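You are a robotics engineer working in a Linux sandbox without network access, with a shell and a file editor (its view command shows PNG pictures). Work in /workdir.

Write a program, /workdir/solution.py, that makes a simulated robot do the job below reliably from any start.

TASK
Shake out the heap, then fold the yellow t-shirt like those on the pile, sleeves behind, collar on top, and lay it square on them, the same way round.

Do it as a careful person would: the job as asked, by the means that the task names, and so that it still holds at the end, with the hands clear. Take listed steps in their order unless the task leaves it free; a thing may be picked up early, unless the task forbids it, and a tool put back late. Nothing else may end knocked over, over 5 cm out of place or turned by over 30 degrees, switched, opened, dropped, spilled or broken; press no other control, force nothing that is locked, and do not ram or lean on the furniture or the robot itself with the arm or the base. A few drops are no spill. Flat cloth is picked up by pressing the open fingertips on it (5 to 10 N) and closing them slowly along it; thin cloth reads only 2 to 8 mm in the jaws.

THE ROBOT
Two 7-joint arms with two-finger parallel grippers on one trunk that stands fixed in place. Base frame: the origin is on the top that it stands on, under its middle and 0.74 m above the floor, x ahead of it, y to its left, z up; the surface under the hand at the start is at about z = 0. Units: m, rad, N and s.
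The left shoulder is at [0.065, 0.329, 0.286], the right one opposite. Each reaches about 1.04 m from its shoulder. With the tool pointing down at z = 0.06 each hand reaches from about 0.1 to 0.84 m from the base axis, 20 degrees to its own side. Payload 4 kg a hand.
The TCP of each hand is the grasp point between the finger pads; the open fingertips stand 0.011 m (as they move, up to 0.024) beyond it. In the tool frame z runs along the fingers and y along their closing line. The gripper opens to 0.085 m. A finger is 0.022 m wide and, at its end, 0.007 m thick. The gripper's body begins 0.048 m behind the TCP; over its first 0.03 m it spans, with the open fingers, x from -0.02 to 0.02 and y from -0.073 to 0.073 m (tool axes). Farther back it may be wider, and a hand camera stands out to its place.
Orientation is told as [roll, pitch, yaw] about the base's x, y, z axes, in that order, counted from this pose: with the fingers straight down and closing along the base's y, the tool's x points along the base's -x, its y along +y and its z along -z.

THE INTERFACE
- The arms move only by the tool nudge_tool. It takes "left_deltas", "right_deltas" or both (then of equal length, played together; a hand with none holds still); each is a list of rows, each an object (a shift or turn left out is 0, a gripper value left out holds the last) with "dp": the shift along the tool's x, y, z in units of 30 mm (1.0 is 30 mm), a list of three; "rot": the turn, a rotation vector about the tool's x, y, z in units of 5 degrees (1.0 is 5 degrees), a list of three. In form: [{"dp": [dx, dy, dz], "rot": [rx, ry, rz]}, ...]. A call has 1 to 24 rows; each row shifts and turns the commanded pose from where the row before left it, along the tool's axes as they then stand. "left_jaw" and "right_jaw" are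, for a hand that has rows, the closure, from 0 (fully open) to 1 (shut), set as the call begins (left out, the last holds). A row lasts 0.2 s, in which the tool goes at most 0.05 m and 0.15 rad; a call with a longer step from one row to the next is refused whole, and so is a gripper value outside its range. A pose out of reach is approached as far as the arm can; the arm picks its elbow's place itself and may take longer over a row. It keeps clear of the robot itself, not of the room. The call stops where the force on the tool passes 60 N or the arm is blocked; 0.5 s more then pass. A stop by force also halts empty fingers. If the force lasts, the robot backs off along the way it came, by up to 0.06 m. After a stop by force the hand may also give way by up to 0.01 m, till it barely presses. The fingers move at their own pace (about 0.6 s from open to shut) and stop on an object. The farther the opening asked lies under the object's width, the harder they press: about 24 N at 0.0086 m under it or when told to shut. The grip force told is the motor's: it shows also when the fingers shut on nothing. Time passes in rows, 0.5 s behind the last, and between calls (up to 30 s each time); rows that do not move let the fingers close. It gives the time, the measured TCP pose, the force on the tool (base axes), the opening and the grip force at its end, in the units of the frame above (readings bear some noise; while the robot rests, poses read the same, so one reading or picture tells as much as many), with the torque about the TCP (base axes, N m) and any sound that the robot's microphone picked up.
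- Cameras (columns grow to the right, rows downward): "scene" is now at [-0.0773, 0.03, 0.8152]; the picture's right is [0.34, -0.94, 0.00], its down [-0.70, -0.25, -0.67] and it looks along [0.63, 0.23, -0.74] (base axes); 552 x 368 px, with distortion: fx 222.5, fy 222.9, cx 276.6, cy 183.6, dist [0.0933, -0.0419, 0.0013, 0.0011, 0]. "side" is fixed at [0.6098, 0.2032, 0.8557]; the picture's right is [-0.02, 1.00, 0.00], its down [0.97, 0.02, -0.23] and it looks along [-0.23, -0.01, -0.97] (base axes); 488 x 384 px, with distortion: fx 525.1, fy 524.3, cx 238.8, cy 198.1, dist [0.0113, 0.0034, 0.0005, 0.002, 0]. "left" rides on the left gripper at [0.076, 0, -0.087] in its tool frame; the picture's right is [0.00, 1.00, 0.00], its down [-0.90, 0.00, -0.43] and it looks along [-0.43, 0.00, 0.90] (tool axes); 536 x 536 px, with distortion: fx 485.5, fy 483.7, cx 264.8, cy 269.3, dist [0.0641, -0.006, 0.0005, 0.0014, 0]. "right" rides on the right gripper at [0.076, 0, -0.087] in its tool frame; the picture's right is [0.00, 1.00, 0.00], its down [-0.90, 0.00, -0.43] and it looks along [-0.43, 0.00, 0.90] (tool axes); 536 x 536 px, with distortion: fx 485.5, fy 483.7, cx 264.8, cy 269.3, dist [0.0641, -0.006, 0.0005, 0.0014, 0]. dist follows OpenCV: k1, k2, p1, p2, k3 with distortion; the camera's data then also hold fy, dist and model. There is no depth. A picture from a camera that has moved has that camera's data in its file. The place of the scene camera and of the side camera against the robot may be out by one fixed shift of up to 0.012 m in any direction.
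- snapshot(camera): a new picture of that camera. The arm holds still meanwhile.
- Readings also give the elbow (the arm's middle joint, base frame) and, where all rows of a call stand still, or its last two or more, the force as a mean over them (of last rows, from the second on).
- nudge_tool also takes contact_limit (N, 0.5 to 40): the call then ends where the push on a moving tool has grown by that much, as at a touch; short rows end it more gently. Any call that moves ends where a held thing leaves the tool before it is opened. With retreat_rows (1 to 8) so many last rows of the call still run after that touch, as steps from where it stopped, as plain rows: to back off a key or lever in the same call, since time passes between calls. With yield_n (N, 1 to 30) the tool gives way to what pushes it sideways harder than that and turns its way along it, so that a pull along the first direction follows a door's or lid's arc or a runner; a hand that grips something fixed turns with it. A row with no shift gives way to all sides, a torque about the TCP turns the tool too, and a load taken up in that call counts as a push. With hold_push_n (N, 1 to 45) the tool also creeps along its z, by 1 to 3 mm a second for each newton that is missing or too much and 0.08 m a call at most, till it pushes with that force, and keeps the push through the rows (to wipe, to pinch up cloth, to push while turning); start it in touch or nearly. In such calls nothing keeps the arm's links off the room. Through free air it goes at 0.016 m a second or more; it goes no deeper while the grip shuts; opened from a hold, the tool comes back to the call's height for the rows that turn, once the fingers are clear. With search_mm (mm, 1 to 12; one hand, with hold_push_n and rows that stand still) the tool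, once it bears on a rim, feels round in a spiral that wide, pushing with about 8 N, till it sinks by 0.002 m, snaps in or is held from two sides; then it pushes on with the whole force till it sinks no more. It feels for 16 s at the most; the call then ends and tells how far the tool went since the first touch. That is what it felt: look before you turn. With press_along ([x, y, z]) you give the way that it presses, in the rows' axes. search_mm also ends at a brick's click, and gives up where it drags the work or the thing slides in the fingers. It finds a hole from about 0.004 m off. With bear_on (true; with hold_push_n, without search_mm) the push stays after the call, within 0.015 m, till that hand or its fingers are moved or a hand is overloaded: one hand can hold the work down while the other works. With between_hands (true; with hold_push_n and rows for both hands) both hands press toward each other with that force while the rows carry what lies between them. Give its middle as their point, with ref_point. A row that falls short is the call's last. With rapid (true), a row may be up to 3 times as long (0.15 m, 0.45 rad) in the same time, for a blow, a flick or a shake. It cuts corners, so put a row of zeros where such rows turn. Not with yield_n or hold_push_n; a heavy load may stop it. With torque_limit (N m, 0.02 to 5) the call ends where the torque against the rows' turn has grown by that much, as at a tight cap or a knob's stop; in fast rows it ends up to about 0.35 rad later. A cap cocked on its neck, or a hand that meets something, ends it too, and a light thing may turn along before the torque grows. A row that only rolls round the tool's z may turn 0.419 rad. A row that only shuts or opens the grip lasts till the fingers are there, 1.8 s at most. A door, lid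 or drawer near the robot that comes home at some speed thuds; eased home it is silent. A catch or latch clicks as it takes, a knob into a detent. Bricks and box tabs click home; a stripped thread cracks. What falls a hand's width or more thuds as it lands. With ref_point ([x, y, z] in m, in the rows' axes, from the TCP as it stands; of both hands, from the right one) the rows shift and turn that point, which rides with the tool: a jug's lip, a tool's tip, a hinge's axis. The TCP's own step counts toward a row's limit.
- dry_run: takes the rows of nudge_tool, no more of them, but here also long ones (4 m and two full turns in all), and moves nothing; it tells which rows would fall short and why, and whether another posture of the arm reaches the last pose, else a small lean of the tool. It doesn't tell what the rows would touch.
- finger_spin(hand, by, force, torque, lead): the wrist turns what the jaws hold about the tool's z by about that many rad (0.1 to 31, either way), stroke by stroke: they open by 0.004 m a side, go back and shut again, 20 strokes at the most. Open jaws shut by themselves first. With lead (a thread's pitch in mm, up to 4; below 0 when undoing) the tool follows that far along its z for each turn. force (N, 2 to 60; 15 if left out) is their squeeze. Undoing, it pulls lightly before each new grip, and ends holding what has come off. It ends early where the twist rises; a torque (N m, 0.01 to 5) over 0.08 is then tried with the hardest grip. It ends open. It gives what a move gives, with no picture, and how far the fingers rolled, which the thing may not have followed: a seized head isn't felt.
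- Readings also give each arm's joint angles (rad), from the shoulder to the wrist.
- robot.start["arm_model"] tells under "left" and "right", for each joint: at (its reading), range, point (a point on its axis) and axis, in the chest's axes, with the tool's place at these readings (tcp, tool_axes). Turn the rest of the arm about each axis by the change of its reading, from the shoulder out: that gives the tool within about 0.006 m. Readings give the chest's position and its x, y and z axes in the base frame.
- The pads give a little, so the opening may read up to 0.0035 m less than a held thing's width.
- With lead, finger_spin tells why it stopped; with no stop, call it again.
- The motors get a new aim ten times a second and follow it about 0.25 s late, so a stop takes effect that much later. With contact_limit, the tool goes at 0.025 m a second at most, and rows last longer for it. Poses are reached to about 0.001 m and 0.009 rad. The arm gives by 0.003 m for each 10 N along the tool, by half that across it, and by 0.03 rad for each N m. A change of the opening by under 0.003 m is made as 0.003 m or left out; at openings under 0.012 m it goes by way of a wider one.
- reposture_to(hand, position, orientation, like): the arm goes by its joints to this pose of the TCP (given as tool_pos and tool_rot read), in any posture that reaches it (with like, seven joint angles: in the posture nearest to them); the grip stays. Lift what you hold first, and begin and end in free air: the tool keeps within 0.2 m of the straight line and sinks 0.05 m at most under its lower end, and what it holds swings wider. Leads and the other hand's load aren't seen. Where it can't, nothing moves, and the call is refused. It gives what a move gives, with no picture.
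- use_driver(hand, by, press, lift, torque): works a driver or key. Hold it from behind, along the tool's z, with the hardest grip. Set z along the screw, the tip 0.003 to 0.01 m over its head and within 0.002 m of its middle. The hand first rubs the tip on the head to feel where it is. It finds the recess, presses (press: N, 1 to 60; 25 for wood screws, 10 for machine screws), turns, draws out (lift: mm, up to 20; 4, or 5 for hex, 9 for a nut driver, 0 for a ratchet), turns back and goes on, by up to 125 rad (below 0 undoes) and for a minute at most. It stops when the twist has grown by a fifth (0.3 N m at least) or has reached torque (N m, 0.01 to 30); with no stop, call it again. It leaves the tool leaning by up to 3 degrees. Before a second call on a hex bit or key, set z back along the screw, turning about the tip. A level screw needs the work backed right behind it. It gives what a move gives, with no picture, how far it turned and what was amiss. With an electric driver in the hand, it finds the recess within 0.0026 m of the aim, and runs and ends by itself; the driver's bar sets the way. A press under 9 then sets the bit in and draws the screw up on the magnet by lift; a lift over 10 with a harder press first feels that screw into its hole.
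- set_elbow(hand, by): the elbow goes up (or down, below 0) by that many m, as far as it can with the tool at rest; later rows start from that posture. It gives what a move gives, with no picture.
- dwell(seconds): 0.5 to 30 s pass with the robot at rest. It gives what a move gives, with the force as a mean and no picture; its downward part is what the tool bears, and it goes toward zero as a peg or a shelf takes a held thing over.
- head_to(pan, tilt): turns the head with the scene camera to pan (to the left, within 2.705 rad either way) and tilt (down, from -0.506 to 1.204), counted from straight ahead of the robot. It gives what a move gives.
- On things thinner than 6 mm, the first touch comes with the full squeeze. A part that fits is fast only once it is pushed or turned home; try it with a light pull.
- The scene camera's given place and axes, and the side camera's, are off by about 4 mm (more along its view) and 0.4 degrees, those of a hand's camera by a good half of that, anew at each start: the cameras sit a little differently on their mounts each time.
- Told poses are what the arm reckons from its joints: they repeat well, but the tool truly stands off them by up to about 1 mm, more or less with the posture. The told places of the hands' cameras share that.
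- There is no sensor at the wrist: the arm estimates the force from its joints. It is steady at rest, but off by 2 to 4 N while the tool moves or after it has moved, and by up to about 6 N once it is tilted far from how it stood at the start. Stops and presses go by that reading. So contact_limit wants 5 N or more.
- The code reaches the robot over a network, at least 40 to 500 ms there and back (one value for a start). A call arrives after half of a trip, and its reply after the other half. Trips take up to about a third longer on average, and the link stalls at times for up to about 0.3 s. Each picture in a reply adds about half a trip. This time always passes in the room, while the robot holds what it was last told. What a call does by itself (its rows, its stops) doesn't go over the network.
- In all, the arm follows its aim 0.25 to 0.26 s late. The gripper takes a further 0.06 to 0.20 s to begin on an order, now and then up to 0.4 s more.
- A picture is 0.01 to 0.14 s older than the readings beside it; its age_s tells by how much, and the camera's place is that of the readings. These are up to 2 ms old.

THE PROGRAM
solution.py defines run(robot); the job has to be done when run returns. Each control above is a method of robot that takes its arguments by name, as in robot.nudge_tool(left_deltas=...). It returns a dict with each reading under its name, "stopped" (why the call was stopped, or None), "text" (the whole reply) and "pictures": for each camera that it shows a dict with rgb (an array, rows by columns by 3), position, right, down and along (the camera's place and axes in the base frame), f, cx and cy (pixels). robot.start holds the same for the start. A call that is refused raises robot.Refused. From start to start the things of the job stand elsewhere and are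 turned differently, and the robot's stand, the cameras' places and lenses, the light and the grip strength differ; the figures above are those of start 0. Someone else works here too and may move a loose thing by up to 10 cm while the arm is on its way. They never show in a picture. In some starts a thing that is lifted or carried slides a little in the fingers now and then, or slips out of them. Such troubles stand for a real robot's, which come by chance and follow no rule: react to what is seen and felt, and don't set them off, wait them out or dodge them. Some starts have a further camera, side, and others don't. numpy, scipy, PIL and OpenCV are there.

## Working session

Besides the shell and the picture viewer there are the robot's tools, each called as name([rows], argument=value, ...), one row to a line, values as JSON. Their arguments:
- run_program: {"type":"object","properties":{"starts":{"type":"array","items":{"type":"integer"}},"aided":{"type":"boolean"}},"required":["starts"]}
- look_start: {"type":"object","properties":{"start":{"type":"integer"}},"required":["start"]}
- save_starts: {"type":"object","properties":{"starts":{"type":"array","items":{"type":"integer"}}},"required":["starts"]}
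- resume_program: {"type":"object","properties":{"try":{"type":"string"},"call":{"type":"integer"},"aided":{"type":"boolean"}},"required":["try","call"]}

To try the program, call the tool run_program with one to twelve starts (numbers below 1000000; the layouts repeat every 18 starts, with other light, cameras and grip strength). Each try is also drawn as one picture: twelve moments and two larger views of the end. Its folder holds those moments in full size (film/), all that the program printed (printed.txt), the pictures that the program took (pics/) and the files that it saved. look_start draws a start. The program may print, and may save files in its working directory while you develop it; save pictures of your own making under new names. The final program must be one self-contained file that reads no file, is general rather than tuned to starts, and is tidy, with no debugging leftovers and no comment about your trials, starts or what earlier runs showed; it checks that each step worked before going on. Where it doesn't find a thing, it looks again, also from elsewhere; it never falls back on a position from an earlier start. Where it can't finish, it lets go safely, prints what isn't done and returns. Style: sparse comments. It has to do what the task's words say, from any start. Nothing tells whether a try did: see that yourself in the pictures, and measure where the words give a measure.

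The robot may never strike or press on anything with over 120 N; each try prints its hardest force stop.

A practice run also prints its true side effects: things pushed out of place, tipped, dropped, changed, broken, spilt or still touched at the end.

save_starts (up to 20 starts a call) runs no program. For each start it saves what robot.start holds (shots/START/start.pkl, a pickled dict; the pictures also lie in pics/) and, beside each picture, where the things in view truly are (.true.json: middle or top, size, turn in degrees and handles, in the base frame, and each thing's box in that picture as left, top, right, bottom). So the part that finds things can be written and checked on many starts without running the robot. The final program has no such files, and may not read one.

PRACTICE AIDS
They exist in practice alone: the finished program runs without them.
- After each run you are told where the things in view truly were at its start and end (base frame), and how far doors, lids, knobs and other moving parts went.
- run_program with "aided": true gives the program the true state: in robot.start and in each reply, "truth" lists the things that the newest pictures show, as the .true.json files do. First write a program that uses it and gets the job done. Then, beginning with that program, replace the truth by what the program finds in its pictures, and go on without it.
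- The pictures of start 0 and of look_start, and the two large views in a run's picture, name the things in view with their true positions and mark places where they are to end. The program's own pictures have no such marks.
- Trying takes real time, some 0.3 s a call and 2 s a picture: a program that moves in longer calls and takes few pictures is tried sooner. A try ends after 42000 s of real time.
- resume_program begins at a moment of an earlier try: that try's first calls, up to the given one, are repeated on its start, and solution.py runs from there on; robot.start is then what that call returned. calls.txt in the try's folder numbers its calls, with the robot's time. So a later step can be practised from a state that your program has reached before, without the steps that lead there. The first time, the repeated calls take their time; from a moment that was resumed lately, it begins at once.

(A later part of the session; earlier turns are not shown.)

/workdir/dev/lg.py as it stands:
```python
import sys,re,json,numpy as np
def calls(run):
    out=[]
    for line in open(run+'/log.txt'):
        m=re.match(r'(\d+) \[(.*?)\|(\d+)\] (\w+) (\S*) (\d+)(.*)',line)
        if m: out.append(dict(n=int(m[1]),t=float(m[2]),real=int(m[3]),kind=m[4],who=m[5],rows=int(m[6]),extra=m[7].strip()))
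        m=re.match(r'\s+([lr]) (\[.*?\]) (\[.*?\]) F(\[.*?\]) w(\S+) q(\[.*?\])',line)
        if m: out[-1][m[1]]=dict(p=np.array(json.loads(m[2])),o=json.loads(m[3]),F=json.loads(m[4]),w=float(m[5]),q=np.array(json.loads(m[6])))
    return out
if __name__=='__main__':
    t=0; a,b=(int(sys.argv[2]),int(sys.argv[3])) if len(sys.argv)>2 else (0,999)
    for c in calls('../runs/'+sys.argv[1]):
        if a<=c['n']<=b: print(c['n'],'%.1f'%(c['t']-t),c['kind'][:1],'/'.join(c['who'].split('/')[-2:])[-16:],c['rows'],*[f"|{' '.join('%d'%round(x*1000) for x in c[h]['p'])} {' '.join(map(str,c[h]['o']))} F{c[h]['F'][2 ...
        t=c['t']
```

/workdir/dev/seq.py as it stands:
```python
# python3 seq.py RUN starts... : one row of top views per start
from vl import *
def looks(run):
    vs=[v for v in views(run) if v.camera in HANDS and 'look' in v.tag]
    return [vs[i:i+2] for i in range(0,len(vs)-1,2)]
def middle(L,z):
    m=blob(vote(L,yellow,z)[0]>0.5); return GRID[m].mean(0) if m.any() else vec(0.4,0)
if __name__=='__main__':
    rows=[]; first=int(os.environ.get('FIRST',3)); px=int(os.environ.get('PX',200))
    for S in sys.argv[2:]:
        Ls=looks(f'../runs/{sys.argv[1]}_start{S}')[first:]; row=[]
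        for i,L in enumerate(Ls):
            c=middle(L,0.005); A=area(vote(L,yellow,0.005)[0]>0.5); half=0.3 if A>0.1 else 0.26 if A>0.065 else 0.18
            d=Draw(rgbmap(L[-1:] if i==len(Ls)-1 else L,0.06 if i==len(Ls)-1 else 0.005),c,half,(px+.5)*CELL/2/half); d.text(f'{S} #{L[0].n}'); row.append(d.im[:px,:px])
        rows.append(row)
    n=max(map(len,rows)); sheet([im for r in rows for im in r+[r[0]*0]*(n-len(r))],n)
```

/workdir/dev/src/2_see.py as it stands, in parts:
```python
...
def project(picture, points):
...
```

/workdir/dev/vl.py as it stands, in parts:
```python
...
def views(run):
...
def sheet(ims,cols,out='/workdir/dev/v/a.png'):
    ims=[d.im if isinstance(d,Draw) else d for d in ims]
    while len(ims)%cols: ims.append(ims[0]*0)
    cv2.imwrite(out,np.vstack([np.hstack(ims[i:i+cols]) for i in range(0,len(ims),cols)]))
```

View /workdir/dev/v/b.png

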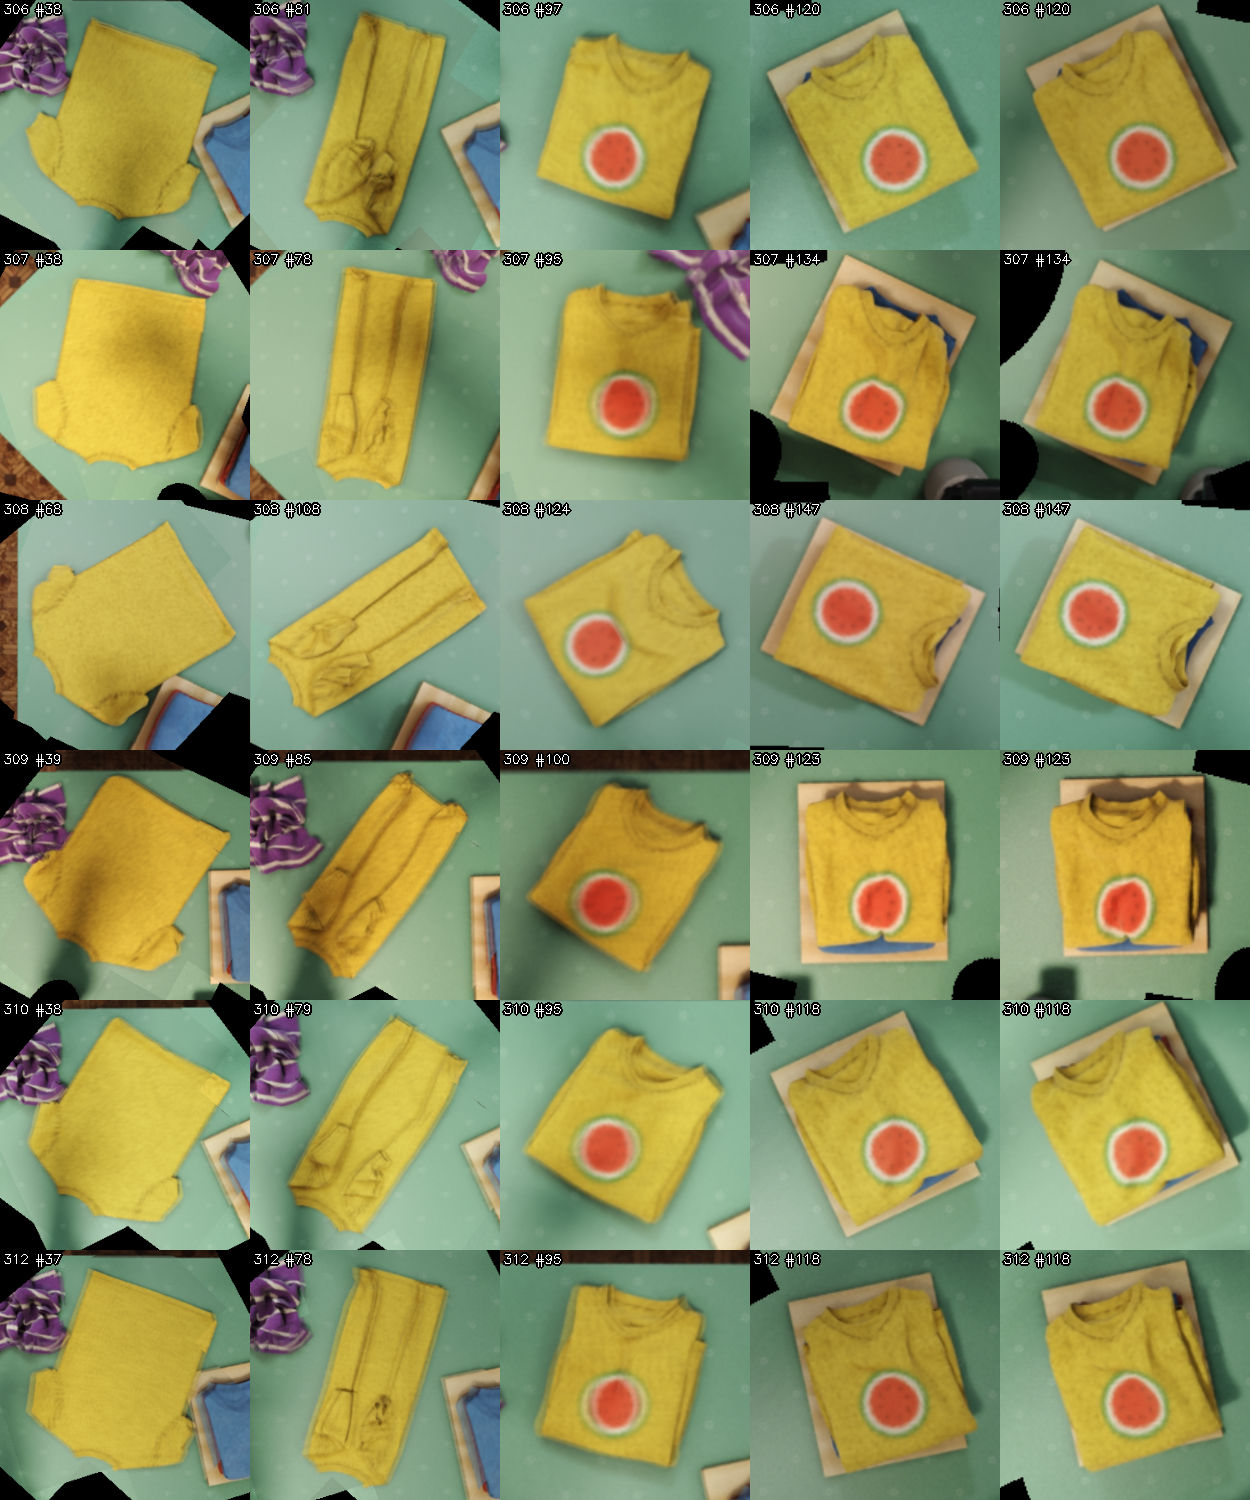

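View /workdir/dev/v/a.png

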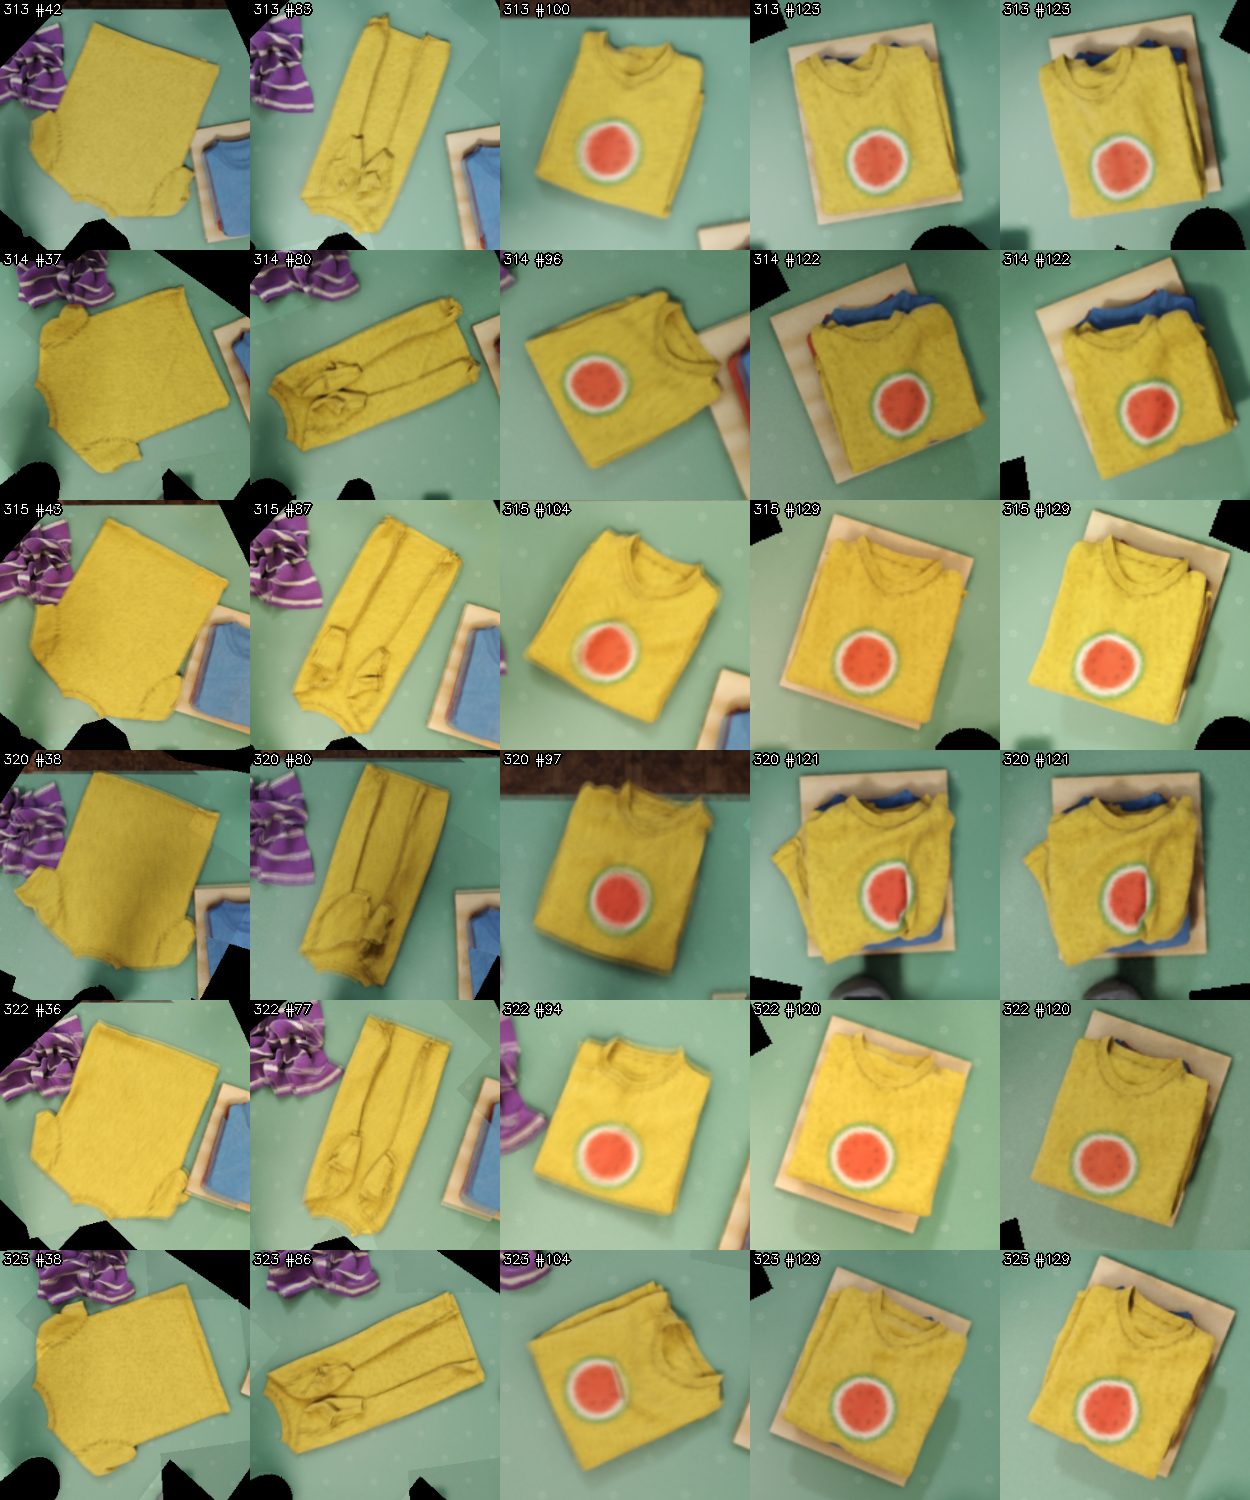

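```bash
cd /workdir/dev; cat t6.py rot.py hg.py | head -90; for s in 320 314; do echo == $s; n=$(grep -n "^# packet" ../runs/014_start$s/log.txt | head -1 | cut -d: -f1); tail -n +$n ../runs/014_start$s/log.txt | head -62 | cut -c1-170; done
```

```text
# cross fold and carry: hand attitude in the frame of the line between the hands
from vl import *
from lg import calls
def Q(x): return np.r_[x['p'],np.radians(x['o'])]
for S in sys.argv[3:]:
    run=f'../runs/{sys.argv[1]}_start{S}'; C=calls(run); b=lay.truth(int(S)%18)['folded blue t-shirt']; P=Frame(np.array(b['centre'][:2]),heading(math.radians(b['yaw']+90)))
    print(S)
    for c in C:
        if sys.argv[2] not in c['who'] or 'l' not in c or 'travel' in c['who'] or c['l']['w']>0.02 and 'let_go' not in c['who']: continue
        q={h:Q(c[h]) for h in 'lr'}; tip={h:fingertips(q[h]) for h in 'lr'}; line=unit((tip['l']-tip['r'])[:2]); way=-perp(line)
        s,t=P.local((tip['l']+tip['r'])[:2]/2)
        print('  %3d %-12s span %3.0f mid %4.0f %4.0f ang %4.0f'%(c['n'],c['who'].split('/')[-1],norm(tip['l']-tip['r'])*1e3,-s*1e3,t*1e3,math.degrees(wrap(bearing(way)-bearing(P.way)))),*['| z%3.0f off%4.0f fwd%4.0f left%4.0f w%4.1f'%(tip[h][2]*1e3,math.degrees((q[h][3]+math.pi/2-bearing(way)+math.pi/2)%math.pi-math.pi/2),math.degrees(q[h][4:]@way),math.degrees(q[h][4:]@line),c[h]['w']*1e3) for h in 'lr'],c['extra'][:60])
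from vl import *
for R in sys.argv[1:]:
  for run in sorted(glob.glob(f'../runs/{R}_start*')):
    log=open(run+'/log.txt').read(); m=re.search(r'# packet \[(.*?)\] (\S+) size.*beyond \[',log)
    if not m: continue
    head=log[:m.start()]; P=re.findall(r'# pile \[(.*?)\] (\S+)',head)[-1]; K=re.findall(r'# packet \[(.*?)\] (\S+)',head)[-1]; F=re.findall(r'# frame \[(.*?)\] (\S+)',head)[-1]
    def hands(pat):
        g=re.findall(pat+r'.*\n\s+l (\[.*?\]) (\[.*?\]).* w(\S+) .*\n\s+r (\[.*?\]) (\[.*?\]).* w(\S+) ',head)[-1]
        return [fingertips(np.r_[json.loads(g[i]),np.radians(json.loads(g[i+1]))]) for i in (0,3)],float(g[2])*1e3,float(g[5])*1e3
    (a,b),wl,wr=hands('carry_packet/pinch/pinch 4'); (c,d),wl2,wr2=hands(r'nudge \S*lay_packet \d+')
    ang=lambda v:math.degrees(bearing(v[:2]))-90
    pw=float(P[1]); u=heading(math.radians(pw)); lat=(vec(*map(float,m[1].split()))-vec(*map(float,P[0].split())))@perp(u)
    print(run[-3:],'final %+5.1f lat %+3.0f | turn %4.0f packet-strip %+5.1f grips-packet %+5.1f laid %+5.1f span %3.0f w %.1f>%.1f %.1f>%.1f'%(float(m[2])-pw,lat*1e3,pw-float(K[1]),float(K[1])-float(F[1]),ang(a-b)-float(K[1]),ang(c-d)-pw,norm(a-b)*1e3,wl,wl2,wr,wr2))
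# hanging packet as seen by the scene camera, rectified onto the vertical plane through the hands
from seq import *
ims=[]
for S in sys.argv[2:]:
    run=f'../runs/{sys.argv[1]}_start{S}'; vs=views(run); log=open(run+'/log.txt').read()
    m=re.search(r'^(\d+) \[.*carry_packet/lay_packet.*\n(.*)\n(.*)\n',log,re.M); n=int(m[1])
    tips=[]
    for l in m[2],m[3]:
        g=re.match(r'\s+([lr]) (\[.*?\]) (\[.*?\])',l); tips.append(fingertips(np.r_[json.loads(g[2]),np.radians(json.loads(g[3]))]))
    v=[v for v in vs if v.n>n and v.camera=='scene'][0]; mid=(tips[0]+tips[1])/2; u=unit((tips[0]-tips[1])*[1,1,0])
    a,b=np.meshgrid(np.linspace(0.14,-0.14,240),np.linspace(0.06,-0.27,283))
    px=project(v.picture,mid+a[...,None]*u+b[...,None]*UP)[0].astype(np.float32)
    im=cv2.remap(np.ascontiguousarray(v.picture['rgb'][...,::-1]),px,None,cv2.INTER_CUBIC)
    for x in (-0.094,0,0.094): cv2.line(im,(int(120-x*857),0),(int(120-x*857),283),(0,0,255),1)
    cv2.putText(im,S,(3,13),0,0.45,(255,255,255),1); ims.append(im)
sheet(ims,6)
== 320
# packet [0.5314 0.2089] -18.0 size 0.237 0.196 fill 0.90 motif 38 beyond 
99 [211.1|4654] nudge stack/stack/attempt/attempt/logged/carry_packet/pinch/pinch/travel 8
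      l [0.6365, 0.2553, 0.1121] [72, -10, -2] F[0.7, -0.3, 1.0] w0.07 q[-0.09, 0.99, -0.47, 1.0, 0.32, 1.38, 1.58]
      r [0.5892, 0.1166, 0.1102] [-282, -7, 7] F[-1.2, 0.0, -0.9] w0.0704 q[0.74, 1.2, 0.56, 0.51, -0.68, 1.57, -2.26]
100 snap left
101 snap right
102 [213.3|4679] nudge stack/stack/attempt/attempt/logged/carry_packet/pinch/pinch 4
      l [0.6368, 0.2567, 0.0334] [72, -10, -2] F[-0.8, 0.2, 0.4] w0.07 q[-0.09, 1.09, -0.44, 1.07, 0.34, 1.22, 1.57]
      r [0.5895, 0.1174, 0.0323] [-282, -7, 7] F[-1.2, -0.2, 0.9] w0.0704 q[0.76, 1.27, 0.54, 0.6, -0.69, 1.42, -2.21]
103 [214.9|4734] nudge stack/stack/attempt/attempt/logged/carry_packet/pinch/pinch 5
      l [0.6013, 0.2663, 0.0213] [72, -9, -2] F[1.7, -0.9, 0.6] w0.07 q[-0.13, 1.03, -0.44, 1.26, 0.35, 1.1, 1.55]
      r [0.5548, 0.1256, 0.0243] [-282, -7, 7] F[0.2, 0.5, -0.3] w0.0704 q[0.84, 1.2, 0.53, 0.8, -0.69, 1.31, -2.18]
104 [221.2|5144] nudge stack/stack/attempt/attempt/logged/carry_packet/pinch/pinch 4
      l [0.6026, 0.2664, 0.0293] [72, -9, -2] F[-1.0, 1.2, 13.4] w0.0088 q[-0.13, 1.02, -0.44, 1.24, 0.35, 1.12, 1.55]
      r [0.5554, 0.1271, 0.0303] [-282, -8, 7] F[-1.0, 1.4, 8.1] w0.0076 q[0.83, 1.2, 0.52, 0.79, -0.69, 1.32, -2.18]
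105 [223.4|5275] nudge stack/stack/attempt/attempt/logged/carry_packet 6
      l [0.5095, 0.2965, 0.1609] [72, -7, -7] F[0.5, 0.4, 0.1] w0.0056 q[-0.36, 0.64, -0.58, 1.58, 0.23, 1.12, 1.63]
      r [0.4611, 0.1571, 0.1593] [-282, 0, 0] F[0.0, -0.1, -1.3] w0.0072 q[1.13, 0.94, 0.65, 0.95, -0.52, 1.4, -2.39]
106 [227.9|5506] nudge stack/stack/attempt/attempt/logged/carry_packet/lay_packet 19
      l [0.133, 0.0484, 0.2873] [92, -20, -6] F[1.2, 0.6, 0.0] w0.0052 q[0.08, 0.12, -0.92, 1.93, -0.28, 1.25, 0.63]
      r [0.1376, -0.0977, 0.2894] [-263, -20, 0] F[0.1, 1.1, -1.6] w0.0072 q[1.55, 0.01, 0.67, 1.98, -0.28, 1.39, -2.23]
107 snap left
108 snap right
109 snap scene
110 [232.0|5714] nudge stack/stack/attempt/attempt/logged/carry_packet/lay_packet 12
      l [0.295, 0.0544, 0.1001] [92, -34, -1] F[0.0, 0.2, 0.8] w0.0052 q[0.19, 0.87, -0.66, 1.67, 0.08, 1.18, 0.72]
      r [0.2985, -0.1001, 0.1032] [-262, -35, 6] F[-2.4, 2.3, 0.5] w0.0072 q[0.87, 0.78, 0.65, 1.82, -0.68, 1.39, -1.29]
111 [234.2|5774] nudge stack/stack/attempt/attempt/logged/carry_packet/lay_packet/let_go 7
      l [0.3222, 0.0546, 0.186] [92, -34, -1] F[1.8, 1.5, 0.7] w0.04 q[0.16, 0.76, -0.69, 1.51, 0.04, 1.43, 0.72]
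      r [0.3267, -0.0999, 0.1907] [-263, -34, 6] F[-0.8, 0.6, -1.8] w0.04 q[0.87, 0.67, 0.71, 1.65, -0.59, 1.61, -1.4]
112 [236.5|5789] nudge stack/stack/pat 8
      l [0.2852, 0.0382, 0.1039] [92, 0, -14] F[0.2, -0.1, 1.0] w0.05 q[0.32, 0.45, -0.58, 2.22, 0.24, 0.37, 0.48]
      r [0.2896, -0.0831, 0.1049] [-263, 0, 7] F[-1.6, -0.8, 1.1] w0.05 q[1.3, 0.42, 0.74, 2.25, -0.69, 0.62, -1.49]
113 [238.0|5828] nudge stack/stack/pat 4
      l [0.2855, 0.0371, 0.0979] [92, 0, -14] F[0.8, -0.5, 0.9] w0.05 q[0.34, 0.47, -0.56, 2.23, 0.26, 0.34, 0.47]
      r [0.2895, -0.0824, 0.102] [-263, 0, 7] F[-0.7, -0.5, 1.3] w0.05 q[1.3, 0.43, 0.73, 2.25, -0.7, 0.61, -1.48]
114 [239.3|5854] nudge stack/stack/pat 3
      l [0.286, 0.0394, 0.1609] [92, 0, -14] F[1.0, -0.7, -1.4] w0.05 q[0.18, 0.33, -0.73, 2.14, 0.13, 0.56, 0.58]
      r [0.2893, -0.0818, 0.1608] [-263, 0, 7] F[-0.8, 0.2, -0.3] w0.05 q[1.44, 0.29, 0.87, 2.17, -0.47, 0.77, -1.71]
115 [240.9|5867] nudge stack/stack/pat 5
      l [0.2161, 0.0375, 0.1055] [92, 0, -14] F[0.0, -0.5, 1.7] w0.05 q[0.5, 0.37, -0.57, 2.35, 0.26, 0.28, 0.28]
      r [0.219, -0.083, 0.1049] [-263, 0, 7] F[-0.8, -0.7, 1.5] w0.05 q[1.49, 0.33, 0.71, 2.39, -0.64, 0.5, -1.69]
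116 [242.4|5903] nudge stack/stack/pat 4
      l [0.2159, 0.0372, 0.1013] [92, 0, -14] F[0.0, -0.7, 0.9] w0.05 q[0.52, 0.38, -0.55, 2.36, 0.27, 0.26, 0.27]
      r [0.2185, -0.0828, 0.1029] [-263, 0, 7] F[-0.5, -0.9, 2.0] w0.05 q[1.48, 0.33, 0.7, 2.39, -0.66, 0.5, -1.67]
117 [243.5|5923] nudge stack/stack/pat 2
      l [0.2162, 0.0372, 0.1608] [92, 0, -14] F[0.5, -0.5, 0.1] w0.05 q[0.29, 0.23, -0.78, 2.26, 0.1, 0.5, 0.43]
      r [0.2191, -0.0837, 0.1599] [-263, 0, 7] F[-1.0, -0.1, -0.7] w0.05 q[1.68, 0.16, 0.88, 2.31, -0.34, 0.67, -2.0]
118 [247.7|5933] nudge stack/stack/see_packet/see_packet/see_cloth/see_cloth/look/travel 9
      l [0.3444, 0.0456, 0.4705] [85, -16, -30] F[-0.1, -1.0, 0.4] w0.0852 q[-0.27, 0.27, -0.86, 1.28, -0.39, 1.62, 1.07]
      r [0.3446, -0.0962, 0.4695] [-88, -15, 30] F[-1.9, -1.9, 0.2] w0.0852 q[2.44, -0.74, 1.17, 1.39, 0.27, 1.61, 0.45]
119 [249.9|5939] repos stack/stack/see_packet/see_packet/see_cloth/see_cloth/look/unwind/reposture 0
      l [0.345, 0.0471, 0.4684] [85, -16, -30] F[0.1, -0.8, -0.3] w0.0852 q[0.03, 0.2, -0.4, 1.3, -0.52, 1.68, 1.19]
      r [0.3446, -0.0961, 0.4695] [-88, -15, 30] F[-2.1, -2.0, 0.3] w0.0852 q[2.44, -0.74, 1.17, 1.39, 0.27, 1.61, 0.45]
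120 [257.2|5956] repos stack/stack/see_packet/see_packet/see_cloth/see_cloth/look/unwind/reposture 0
      l [0.3452, 0.0471, 0.4683] [85, -16, -30] F[0.2, -0.8, -0.3] w0.0852 q[0.03, 0.2, -0.4, 1.3, -0.52, 1.68, 1.19]
      r [0.3429, -0.0953, 0.469] [-88, -15, 30] F[-2.9, -0.7, 0.8] w0.0852 q[-0.06, 0.14, -0.33, 1.36, -0.54, 1.74, 1.27]
121 snap left
122 snap right
# packet [ 0.2255 -0.0116] 4.3 size 0.212 0.232 fill 0.73 motif 33 beyond [[-11, 43], [0, 8], [-8, 18], [3, 32]]
# TROUBLE Trouble('the folded shirt is not like those on the pile')
123 snap scene
== 314
# packet [ 0.3948 -0.0207] -62.9 size 0.223 0.194 fill 0.90 motif 32 beyond 
98 [227.5|4921] nudge stack/stack/attempt/attempt/logged/carry_packet/pinch/pinch/travel 5
      l [0.4822, -0.054, 0.1111] [190, -2, 8] F[0.6, -0.3, -0.8] w0.0644 q[1.24, 1.1, 1.15, 1.16, -0.83, 1.48, -0.42]
      r [0.3502, -0.1095, 0.1116] [-158, 7, 11] F[1.2, -0.1, -0.5] w0.0644 q[0.57, 0.34, 0.02, 2.27, -0.34, 0.35, 0.13]
99 [230.1|4930] set_e stack/stack/attempt/attempt/logged/carry_packet/pinch/pinch/raise_elbows 0 left hand out of reach, approached as far as the arm can: row 1
      l [0.4822, -0.0542, 0.1109] [190, -2, 8] F[2.2, -0.8, -1.6] w0.0644 q[0.95, 0.9, 0.36, 1.15, -0.19, 1.26, -0.8]
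      r [0.3502, -0.1095, 0.1115] [-158, 7, 11] F[1.2, -0.2, -0.9] w0.0644 q[0.56, 0.34, 0.02, 2.27, -0.34, 0.35, 0.13]
100 snap left
101 snap right
102 [233.2|4990] nudge stack/stack/attempt/attempt/logged/carry_packet/pinch/pinch 4
      l [0.4818, -0.0537, 0.0317] [190, -2, 8] F[2.5, -1.0, 0.3] w0.0644 q[0.94, 1.0, 0.34, 1.21, -0.22, 1.1, -0.8]
      r [0.3512, -0.1099, 0.0345] [-158, 7, 11] F[-0.6, -0.4, 4.2] w0.0647 q[0.44, 0.57, -0.16, 2.33, -0.42, 0.04, 0.23]
103 [235.1|5081] nudge stack/stack/attempt/attempt/logged/carry_packet/pinch/pinch 5
      l [0.477, -0.0258, 0.0237] [190, -2, 8] F[-0.1, -1.3, 3.5] w0.0647 q[0.92, 0.96, 0.33, 1.33, -0.21, 1.0, -0.76]
      r [0.3395, -0.0797, 0.0324] [-159, 7, 12] F[1.0, -0.8, -0.3] w0.0632 q[0.56, 0.59, -0.13, 2.31, -0.46, 0.04, 0.18]
104 [238.2|5328] nudge stack/stack/attempt/attempt/logged/carry_packet/pinch/pinch 4
      l [0.4782, -0.0237, 0.0308] [190, -1, 8] F[-0.1, 0.8, 17.0] w0.0099 q[0.92, 0.95, 0.34, 1.33, -0.21, 1.02, -0.77]
      r [0.3393, -0.0804, 0.0342] [-159, 7, 12] F[1.4, -0.1, 0.9] w0.0099 q[0.55, 0.58, -0.13, 2.31, -0.46, 0.04, 0.18]
105 [241.0|5522] nudge stack/stack/attempt/attempt/logged/carry_packet 6
      l [0.4377, 0.0536, 0.1387] [190, 0, 0] F[0.2, -1.3, -0.4] w0.0087 q[0.83, 0.56, 0.3, 1.69, -0.2, 0.92, -0.62]
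      r [0.3007, -0.0038, 0.1447] [-159, 7, 7] F[0.9, 0.5, -1.0] w0.0099 q[1.3, 0.36, 0.44, 2.07, -0.23, 0.59, -0.34]
106 [246.2|5792] nudge stack/stack/attempt/attempt/logged/carry_packet/lay_packet 17
      l [0.2475, -0.2152, 0.2525] [273, -14, -7] F[1.6, -1.4, -0.8] w0.0081 q[1.32, 0.7, 0.46, 1.11, -0.56, 1.46, -2.47]
      r [0.2806, -0.3615, 0.2565] [-76, -14, 6] F[-1.7, 1.4, -0.8] w0.0096 q[0.39, 0.05, 0.65, 2.03, -0.08, 1.34, 2.11]
107 [247.6|5842] set_e stack/stack/attempt/attempt/logged/carry_packet/lay_packet/raise_elbows 0 left hand out of reach, approached as far as the arm can: row 1
      l [0.2476, -0.2143, 0.2526] [273, -14, -7] F[1.5, -2.4, -1.6] w0.0081 q[1.24, 0.68, 0.31, 1.11, -0.47, 1.42, -2.53]
      r [0.2806, -0.3614, 0.2565] [-76, -14, 6] F[-1.6, 1.4, -0.5] w0.0096 q[0.39, 0.05, 0.65, 2.03, -0.08, 1.34, 2.11]
108 snap left
109 snap right
110 snap scene
111 [251.7|5998] nudge stack/stack/attempt/attempt/logged/carry_packet/lay_packet 10
      l [0.3853, -0.1779, 0.0881] [273, -33, -9] F[1.6, -2.8, -1.5] w0.0081 q[0.81, 1.15, 0.18, 0.8, -0.64, 1.59, -2.21]
      r [0.4213, -0.3288, 0.0908] [-76, -33, -1] F[-1.7, 2.2, 1.2] w0.0096 q[0.33, 0.87, 0.55, 1.55, -0.3, 1.41, 2.12]
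112 [253.8|6051] nudge stack/stack/attempt/attempt/logged/carry_packet/lay_packet/let_go 7
      l [0.4121, -0.1677, 0.1736] [273, -33, -16] F[0.7, -2.3, -0.7] w0.04 q[0.73, 1.04, 0.15, 0.78, -0.68, 1.66, -2.19]
      r [0.4479, -0.3229, 0.1772] [-76, -33, -2] F[-1.0, 0.2, -0.1] w0.0403 q[0.33, 0.79, 0.57, 1.37, -0.25, 1.66, 2.08]
113 [256.1|6073] nudge stack/stack/pat 8
      l [0.3945, -0.1925, 0.0885] [273, 0, -7] F[1.7, -1.6, 1.1] w0.0499 q[1.14, 0.88, 0.35, 1.25, -0.42, 0.98, -2.31]
      r [0.4239, -0.3121, 0.0943] [-76, -7, 14] F[0.5, -0.2, -0.3] w0.0505 q[0.19, 0.57, 0.46, 1.98, -0.57, 0.91, 2.46]
114 [257.7|6117] nudge stack/stack/pat 4
      l [0.3949, -0.1931, 0.0854] [273, 0, -7] F[0.3, -0.4, 1.9] w0.0499 q[1.14, 0.89, 0.35, 1.26, -0.42, 0.97, -2.31]
      r [0.4228, -0.3107, 0.0859] [-76, -7, 14] F[0.5, 0.8, 0.9] w0.0505 q[0.18, 0.58, 0.45, 1.99, -0.59, 0.89, 2.48]
115 [259.8|6155] nudge stack/stack/pat 3
      l [0.3941, -0.1956, 0.1449] [273, 0, -7] F[2.1, -0.4, -0.5] w0.0499 q[1.15, 0.82, 0.38, 1.18, -0.39, 1.11, -2.35]
      r [0.4244, -0.3113, 0.1476] [-76, -7, 14] F[0.5, 0.4, -0.9] w0.0505 q[0.22, 0.47, 0.49, 1.92, -0.48, 1.04, 2.35]
116 [261.6|6172] nudge stack/stack/pat 5
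      l [0.3266, -0.2129, 0.0899] [273, 0, -7] F[1.3, -0.6, 0.6] w0.0499 q[1.27, 0.84, 0.36, 1.34, -0.41, 0.93, -2.42]
      r [0.3566, -0.3286, 0.0916] [-76, -7, 14] F[0.6, 0.4, -0.5] w0.0505 q[0.13, 0.48, 0.46, 2.18, -0.56, 0.8, 2.57]
117 [263.1|6217] nudge stack/stack/pat 4
      l [0.3271, -0.2131, 0.0839] [273, 0, -7] F[0.5, -1.9, 2.2] w0.0499 q[1.27, 0.85, 0.35, 1.34, -0.42, 0.92, -2.42]
      r [0.3564, -0.3272, 0.0853] [-76, -7, 13] F[-0.6, 0.6, 1.9] w0.0505 q[0.13, 0.49, 0.44, 2.19, -0.58, 0.78, 2.58]
118 [264.5|6250] nudge stack/stack/pat 3
      l [0.326, -0.2119, 0.145] [273, 0, -7] F[1.4, -2.3, -1.0] w0.0499 q[1.28, 0.77, 0.38, 1.28, -0.38, 1.05, -2.45]
      r [0.3563, -0.3291, 0.1471] [-76, -7, 13] F[0.8, 0.4, -1.4] w0.0505 q[0.18, 0.35, 0.5, 2.12, -0.43, 0.96, 2.42]
119 [267.7|6257] nudge stack/stack/see_packet/see_packet/see_cloth/see_cloth/look/travel 8
      l [0.337, -0.1571, 0.4662] [117, 12, -33] F[2.7, -1.6, -0.2] w0.0853 q[0.16, 0.7, -1.78, 1.3, 1.0, 1.37, -0.6]
      r [0.4332, -0.355, 0.48] [-169, 12, 15] F[1.5, -0.3, -1.7] w0.0853 q[0.4, 0.04, 0.78, 1.33, -0.34, 1.67, 0.5]
120 [272.8|6270] repos stack/stack/see_packet/see_packet/see_cloth/see_cloth/look/unwind/reposture 0
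      l [0.3369, -0.158, 0.465] [117, 11, -32] F[1.9, -2.0, -0.7] w0.0853 q[0.86, 0.19, -0.14, 1.31, -0.12, 1.06, 0.13]
      r [0.4332, -0.3548, 0.48] [-169, 12, 15] F[1.6, -0.1, -1.4] w0.0853 q[0.4, 0.04, 0.78, 1.33, -0.34, 1.67, 0.5]
121 [276.3|6280] repos stack/stack/see_packet/see_packet/see_cloth/see_cloth/look/unwind/reposture 0
      l [0.3368, -0.158, 0.465] [117, 12, -32] F[1.9, -2.0, -0.6] w0.0853 q[0.86, 0.19, -0.15, 1.31, -0.12, 1.06, 0.13]
```

```bash
cd /workdir/dev; python3 rot.py 014; python3 t6.py 014 carry_packet 306 307 309 310 312 313 | cut -c1-150; for s in 306 307 308 309 310 312 313 314 315 320 322 323; do echo $s $(grep "^# frame" ../runs/014_start$s/log.txt | tail -1 | cut -c9-); done; python3 hg.py 014 306 307 308 309 310 312 313 314 315 320 322 323
```

```text
306 final  +0.6 lat  +1 | turn   42 packet-strip  +2.1 grips-packet  -0.5 laid  +0.1 span 139 w 7.6>6.7 7.2>6.5
307 final  +6.6 lat  -5 | turn  -24 packet-strip  +7.7 grips-packet  -7.1 laid  -0.9 span 125 w 8.4>8.1 5.9>5.3
308 final  -0.8 lat  +1 | turn  -54 packet-strip  -0.1 grips-packet  -1.0 laid  -0.3 span 141 w 8.9>7.6 8.1>7.3
309 final  +3.7 lat  -8 | turn   33 packet-strip  +3.0 grips-packet  -1.5 laid  +0.0 span 132 w 7.6>6.0 9.7>8.4
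310 final  +3.4 lat  -6 | turn   56 packet-strip  +1.4 grips-packet  -0.6 laid  +0.5 span 139 w 8.0>6.1 9.3>8.3
312 final  +4.0 lat  -9 | turn   28 packet-strip  +2.7 grips-packet  +0.0 laid  +0.0 span 140 w 8.0>6.4 9.3>8.0
313 final  +1.7 lat  -2 | turn   29 packet-strip  +3.5 grips-packet  +0.1 laid  -0.8 span 135 w 8.8>6.8 8.8>7.1
314 final  +4.0 lat  -3 | turn   77 packet-strip  +3.8 grips-packet  -5.0 laid  -0.3 span 146 w 9.9>8.1 9.9>9.6
315 final  -0.6 lat  -3 | turn   13 packet-strip  -1.6 grips-packet  -0.2 laid  -1.2 span 141 w 7.3>5.9 6.5>5.7
320 final  +2.9 lat +12 | turn   19 packet-strip  +1.9 grips-packet  -1.0 laid  -0.2 span 143 w 8.8>5.2 7.6>7.2
322 final  +0.5 lat  -0 | turn    1 packet-strip  +2.2 grips-packet  +0.8 laid  -0.5 span 140 w 7.9>6.5 6.7>6.5
323 final  -2.3 lat  +2 | turn   43 packet-strip  +3.7 grips-packet  +0.2 laid  +1.0 span 145 w 7.9>7.7 9.2>7.9
306
  104 pinch        span 139 mid  337   99 ang  -43 | z  6 off   1 fwd  -8 left  -0 w 7.6 | z  8 off  -5 fwd  -7 left  11 w 7.2 
  105 carry_packet span 141 mid  265  163 ang  -42 | z132 off  -0 fwd   2 left  -7 w 6.7 | z136 off  -6 fwd  -9 left   5 w 6.5 
  106 lay_packet   span 142 mid  -96   -1 ang    0 | z248 off   1 fwd  -3 left  -6 w 6.7 | z250 off  -5 fwd  -6 left   3 w 6.5 
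  110 lay_packet   span 149 mid   60   -1 ang   -0 | z 68 off   1 fwd -37 left  -7 w 6.7 | z 69 off  -5 fwd -32 left   6 w 6.5 
  111 let_go       span 149 mid   88   -1 ang   -0 | z154 off   1 fwd -38 left  -6 w39.6 | z152 off  -5 fwd -25 left   4 w40.4 
307
  103 pinch        span 134 mid  201  453 ang   18 | z  8 off   0 fwd  -9 left  -0 w 8.7 | z 10 off -17 fwd   5 left  32 w 5.3 
  104 let_go       span 137 mid  229  460 ang   18 | z 79 off   0 fwd  -8 left   0 w40.9 | z 77 off -17 fwd  10 left  39 w40.3 
  119 pinch        span 125 mid  177  456 ang   16 | z  8 off   8 fwd  -8 left  -1 w 8.4 | z 11 off -10 fwd   1 left  32 w 5.9 
  120 carry_packet span 127 mid   98  419 ang   17 | z122 off   7 fwd   0 left   0 w 8.1 | z123 off -11 fwd   3 left  28 w 5.6 
  121 lay_packet   span 128 mid  -96    7 ang   -1 | z244 off   7 fwd -34 left  -8 w 8.1 | z238 off -10 fwd  -3 left   6 w 5.6 
  125 lay_packet   span 136 mid   45    7 ang   -1 | z 75 off   7 fwd -31 left  -7 w 8.1 | z 71 off -10 fwd -31 left   9 w 5.3 
  126 let_go       span 136 mid   73    7 ang   -0 | z160 off   6 fwd -31 left  -7 w40.0 | z156 off -11 fwd -31 left  10 w40.3 
309
  108 pinch        span 132 mid  287  201 ang  -37 | z  9 off   8 fwd  -8 left  -7 w 7.6 | z  9 off   2 fwd  -9 left   6 w 9.7 
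  109 carry_packet span 135 mid  209  254 ang  -36 | z133 off   7 fwd   0 left   0 w 6.4 | z139 off   1 fwd -18 left  13 w 8.8 
  110 lay_packet   span 134 mid  -90    7 ang   -2 | z255 off   7 fwd  -7 left -14 w 6.0 | z258 off   2 fwd -27 left   0 w 8.4 
  114 lay_packet   span 142 mid   65    2 ang   -2 | z 73 off   8 fwd -34 left  -7 w 6.0 | z 76 off   1 fwd -34 left   7 w 8.4 
  115 let_go       span 143 mid   93    1 ang   -2 | z159 off   8 fwd -34 left  -7 w40.0 | z163 off   2 fwd -34 left   7 w40.5 
310
  103 pinch        span 139 mid  348  102 ang  -57 | z  6 off   1 fwd  -9 left  -5 w 8.0 | z  8 off   1 fwd  -9 left   5 w 9.3 
  104 carry_packet span 140 mid  296  177 ang  -56 | z127 off   0 fwd   0 left   0 w 6.7 | z133 off   0 fwd  -7 left  12 w 9.0 
  105 lay_packet   span 143 mid  -94    0 ang    1 | z249 off   0 fwd  -3 left  -5 w 6.4 | z254 off   0 fwd -12 left   6 w 8.3 
  109 lay_packet   span 149 mid   56    1 ang    1 | z 75 off   0 fwd -38 left  -6 w 6.1 | z 77 off   0 fwd -31 left   7 w 8.3 
  110 let_go       span 150 mid   84    0 ang    0 | z162 off   1 fwd -38 left  -6 w40.0 | z163 off   1 fwd -31 left   7 w40.3 
312
  103 pinch        span 140 mid  330  160 ang  -28 | z  7 off   6 fwd  -8 left  -6 w 8.0 | z  7 off  -5 fwd  -9 left   1 w 9.3 
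  104 carry_packet span 144 mid  250  200 ang  -28 | z127 off   6 fwd   2 left  -6 w 6.7 | z127 off  -6 fwd  -2 left   7 w 8.3 
  105 lay_packet   span 145 mid  -97   -3 ang    1 | z246 off   6 fwd  -1 left  -6 w 6.7 | z250 off  -6 fwd -19 left   5 w 8.0 
  109 lay_packet   span 153 mid   50   -2 ang    1 | z 75 off   6 fwd -36 left  -7 w 6.4 | z 76 off  -6 fwd -34 left  -0 w 8.0 
  110 let_go       span 153 mid   77   -2 ang    1 | z162 off   6 fwd -36 left  -7 w40.3 | z163 off  -6 fwd -34 left   0 w40.0 
313
  108 pinch        span 135 mid  335  161 ang  -28 | z  8 off  -1 fwd  -9 left  -5 w 8.8 | z  6 off   0 fwd  -9 left   5 w 8.8 
  109 carry_packet span 140 mid  257  201 ang  -28 | z126 off  -0 fwd   2 left  -7 w 7.1 | z123 off  -0 fwd  -2 left   7 w 7.7 
  110 lay_packet   span 139 mid  -96   -1 ang   -1 | z247 off  -0 fwd  -1 left  -7 w 6.8 | z243 off  -0 fwd -27 left   4 w 7.1 
  114 lay_packet   span 146 mid   47    0 ang   -0 | z 79 off  -1 fwd -36 left  -7 w 6.8 | z 72 off  -1 fwd -33 left   7 w 7.1 
  115 let_go       span 147 mid   75    1 ang   -1 | z165 off  -0 fwd -36 left  -7 w39.6 | z158 off  -0 fwd -33 left   6 w40.5 
306 [0.636 0.198] -17.5 sides [ 99 99 101 97 95 93 93 93 93 91] [86 90 93 95 97 97 97 97 97 93] ends [-1 3 -3] [430 424 421]
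307 [0.602 0.436] -9.2 sides [101 100 100 100 99 97 95 96 98 97] [83 87 87 90 88 88 87 87 86 84] ends [-3 0 -2] [432 426 429]
308 [ 0.67 -0.026] -58.8 sides [108 103 103 102 102 99 95 96 94 93] [87 91 92 94 95 97 98 98 97 96] ends [-5 -3 -3] [430 424 428]
309 [0.561 0.037] -36.2 sides [84 90 92 93 93 91 90 91 90 88] [88 90 92 94 96 96 95 95 94 90] ends [-4 16 5] [425 419 414]
310 [0.631 0.044] -31.4 sides [85 93 96 98 98 96 95 94 91 89] [ 97 98 102 103 101 100 96 96 96 92] ends [ 3 -1 -2] [426 422 423]
312 [ 0.651 -0.006] -17.5 sides [93 91 93 93 91 89 87 87 87 87] [88 90 92 92 94 95 93 95 95 92] ends [-3 -1 3] [430 423 421]
313 [ 0.605 -0.02 ] -21.9 sides [87 91 92 91 90 87 86 85 84 83] [ 93 96 97 98 99 100 99 100 99 95] ends [ 0 14 -3] [428 420 417]
314 [ 0.428 -0.086] -66.7 sides [82 86 86 86 85 85 81 80 80 76] [ 96 101 103 105 103 101 101 99 99 93] ends [11 14 -2] [425 418 412]
315 [ 0.586 -0.03 ] -28.2 sides [86 93 94 93 93 93 90 89 90 85] [103 104 105 104 104 103 102 101 99 96] ends [ 2 -1 -2] [430 424 424]
320 [0.591 0.178] -19.9 sides [100 102 102 103 101 99 98 96 98 99] [85 88 92 94 94 93 92 90 92 90] ends [-2 -2 -1] [427 425 426]
322 [ 0.626 -0.024] -21.5 sides [92 91 93 92 91 91 88 86 84 81] [ 90 93 98 100 101 102 102 101 101 97] ends [0 0 4] [429 422 418]
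323 [ 0.401 -0.094] -69.0 sides [105 101 102 100 96 92 88 87 86 85] [92 93 94 98 98 98 97 99 97 94] ends [-1 0 -2] [432 425 423]
```

View /workdir/dev/v/a.png

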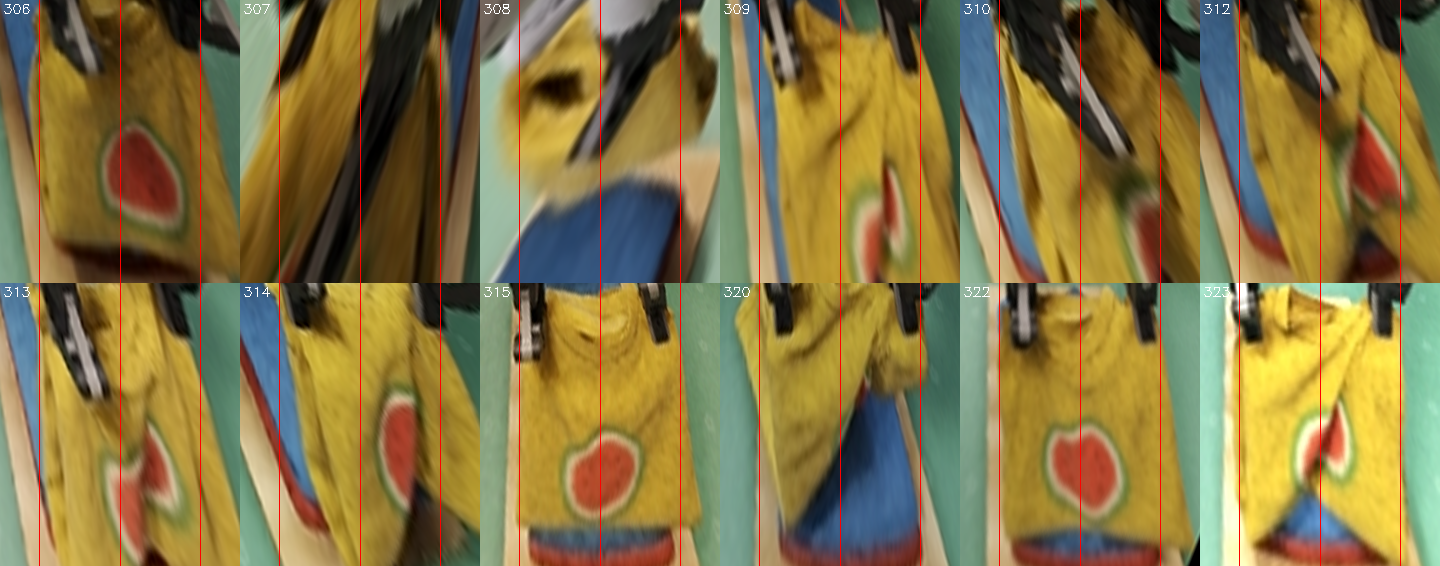

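```bash
cd /workdir/dev; cat > hp.py <<'EOF'
# raw pictures while the packet hangs
from seq import *
ims=[]
for S in sys.argv[2:]:
    run=f'../runs/{sys.argv[1]}_start{S}'; vs=views(run); log=open(run+'/log.txt').read()
    n=int(re.search(r'^(\d+) \[.*carry_packet/lay_packet',log,re.M)[1])
    for v in [v for v in vs if v.n>n][:3]:
        im=np.ascontiguousarray(v.picture['rgb'][...,::-1])
        if v.camera=='scene':
            m=re.search(r'^%d \[.*\n(.*)\n(.*)\n'%n,log,re.M); p=np.mean([json.loads(re.search(r'\[.*?\]',m[i])[0]) for i in (1,2)],0)-[0,0,0.1]
            u,w=project(v.picture,p)[0].astype(int); im=np.pad(im,((80,80),(80,80),(0,0)))[w+15:w+145,u+15:u+145]
        im=cv2.resize(im,(250,250),interpolation=cv2.INTER_CUBIC); cv2.putText(im,S+v.camera[0],(3,13),0,0.45,(255,255,255),1); ims.append(im)
sheet(ims,6)
EOF
python3 hp.py 014 306 322 309 313 323 312 310 314 308 307 320 315; for s in 306 322 315 309 313 323 312 310 314 308 320; do echo $s $(grep -A1 "carry_packet/pinch/pinch/travel" ../runs/014_start$s/log.txt | tail -1 | grep -o "w0\.[0-9]*"); done
```

```text
306 w0.0559
322 w0.0487
315 w0.0572
309 w0.0484
313 w0.0704
323 w0.062
312 w0.0627
310 w0.0634
314 w0.0644
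308 w0.05
320 w0.07
```

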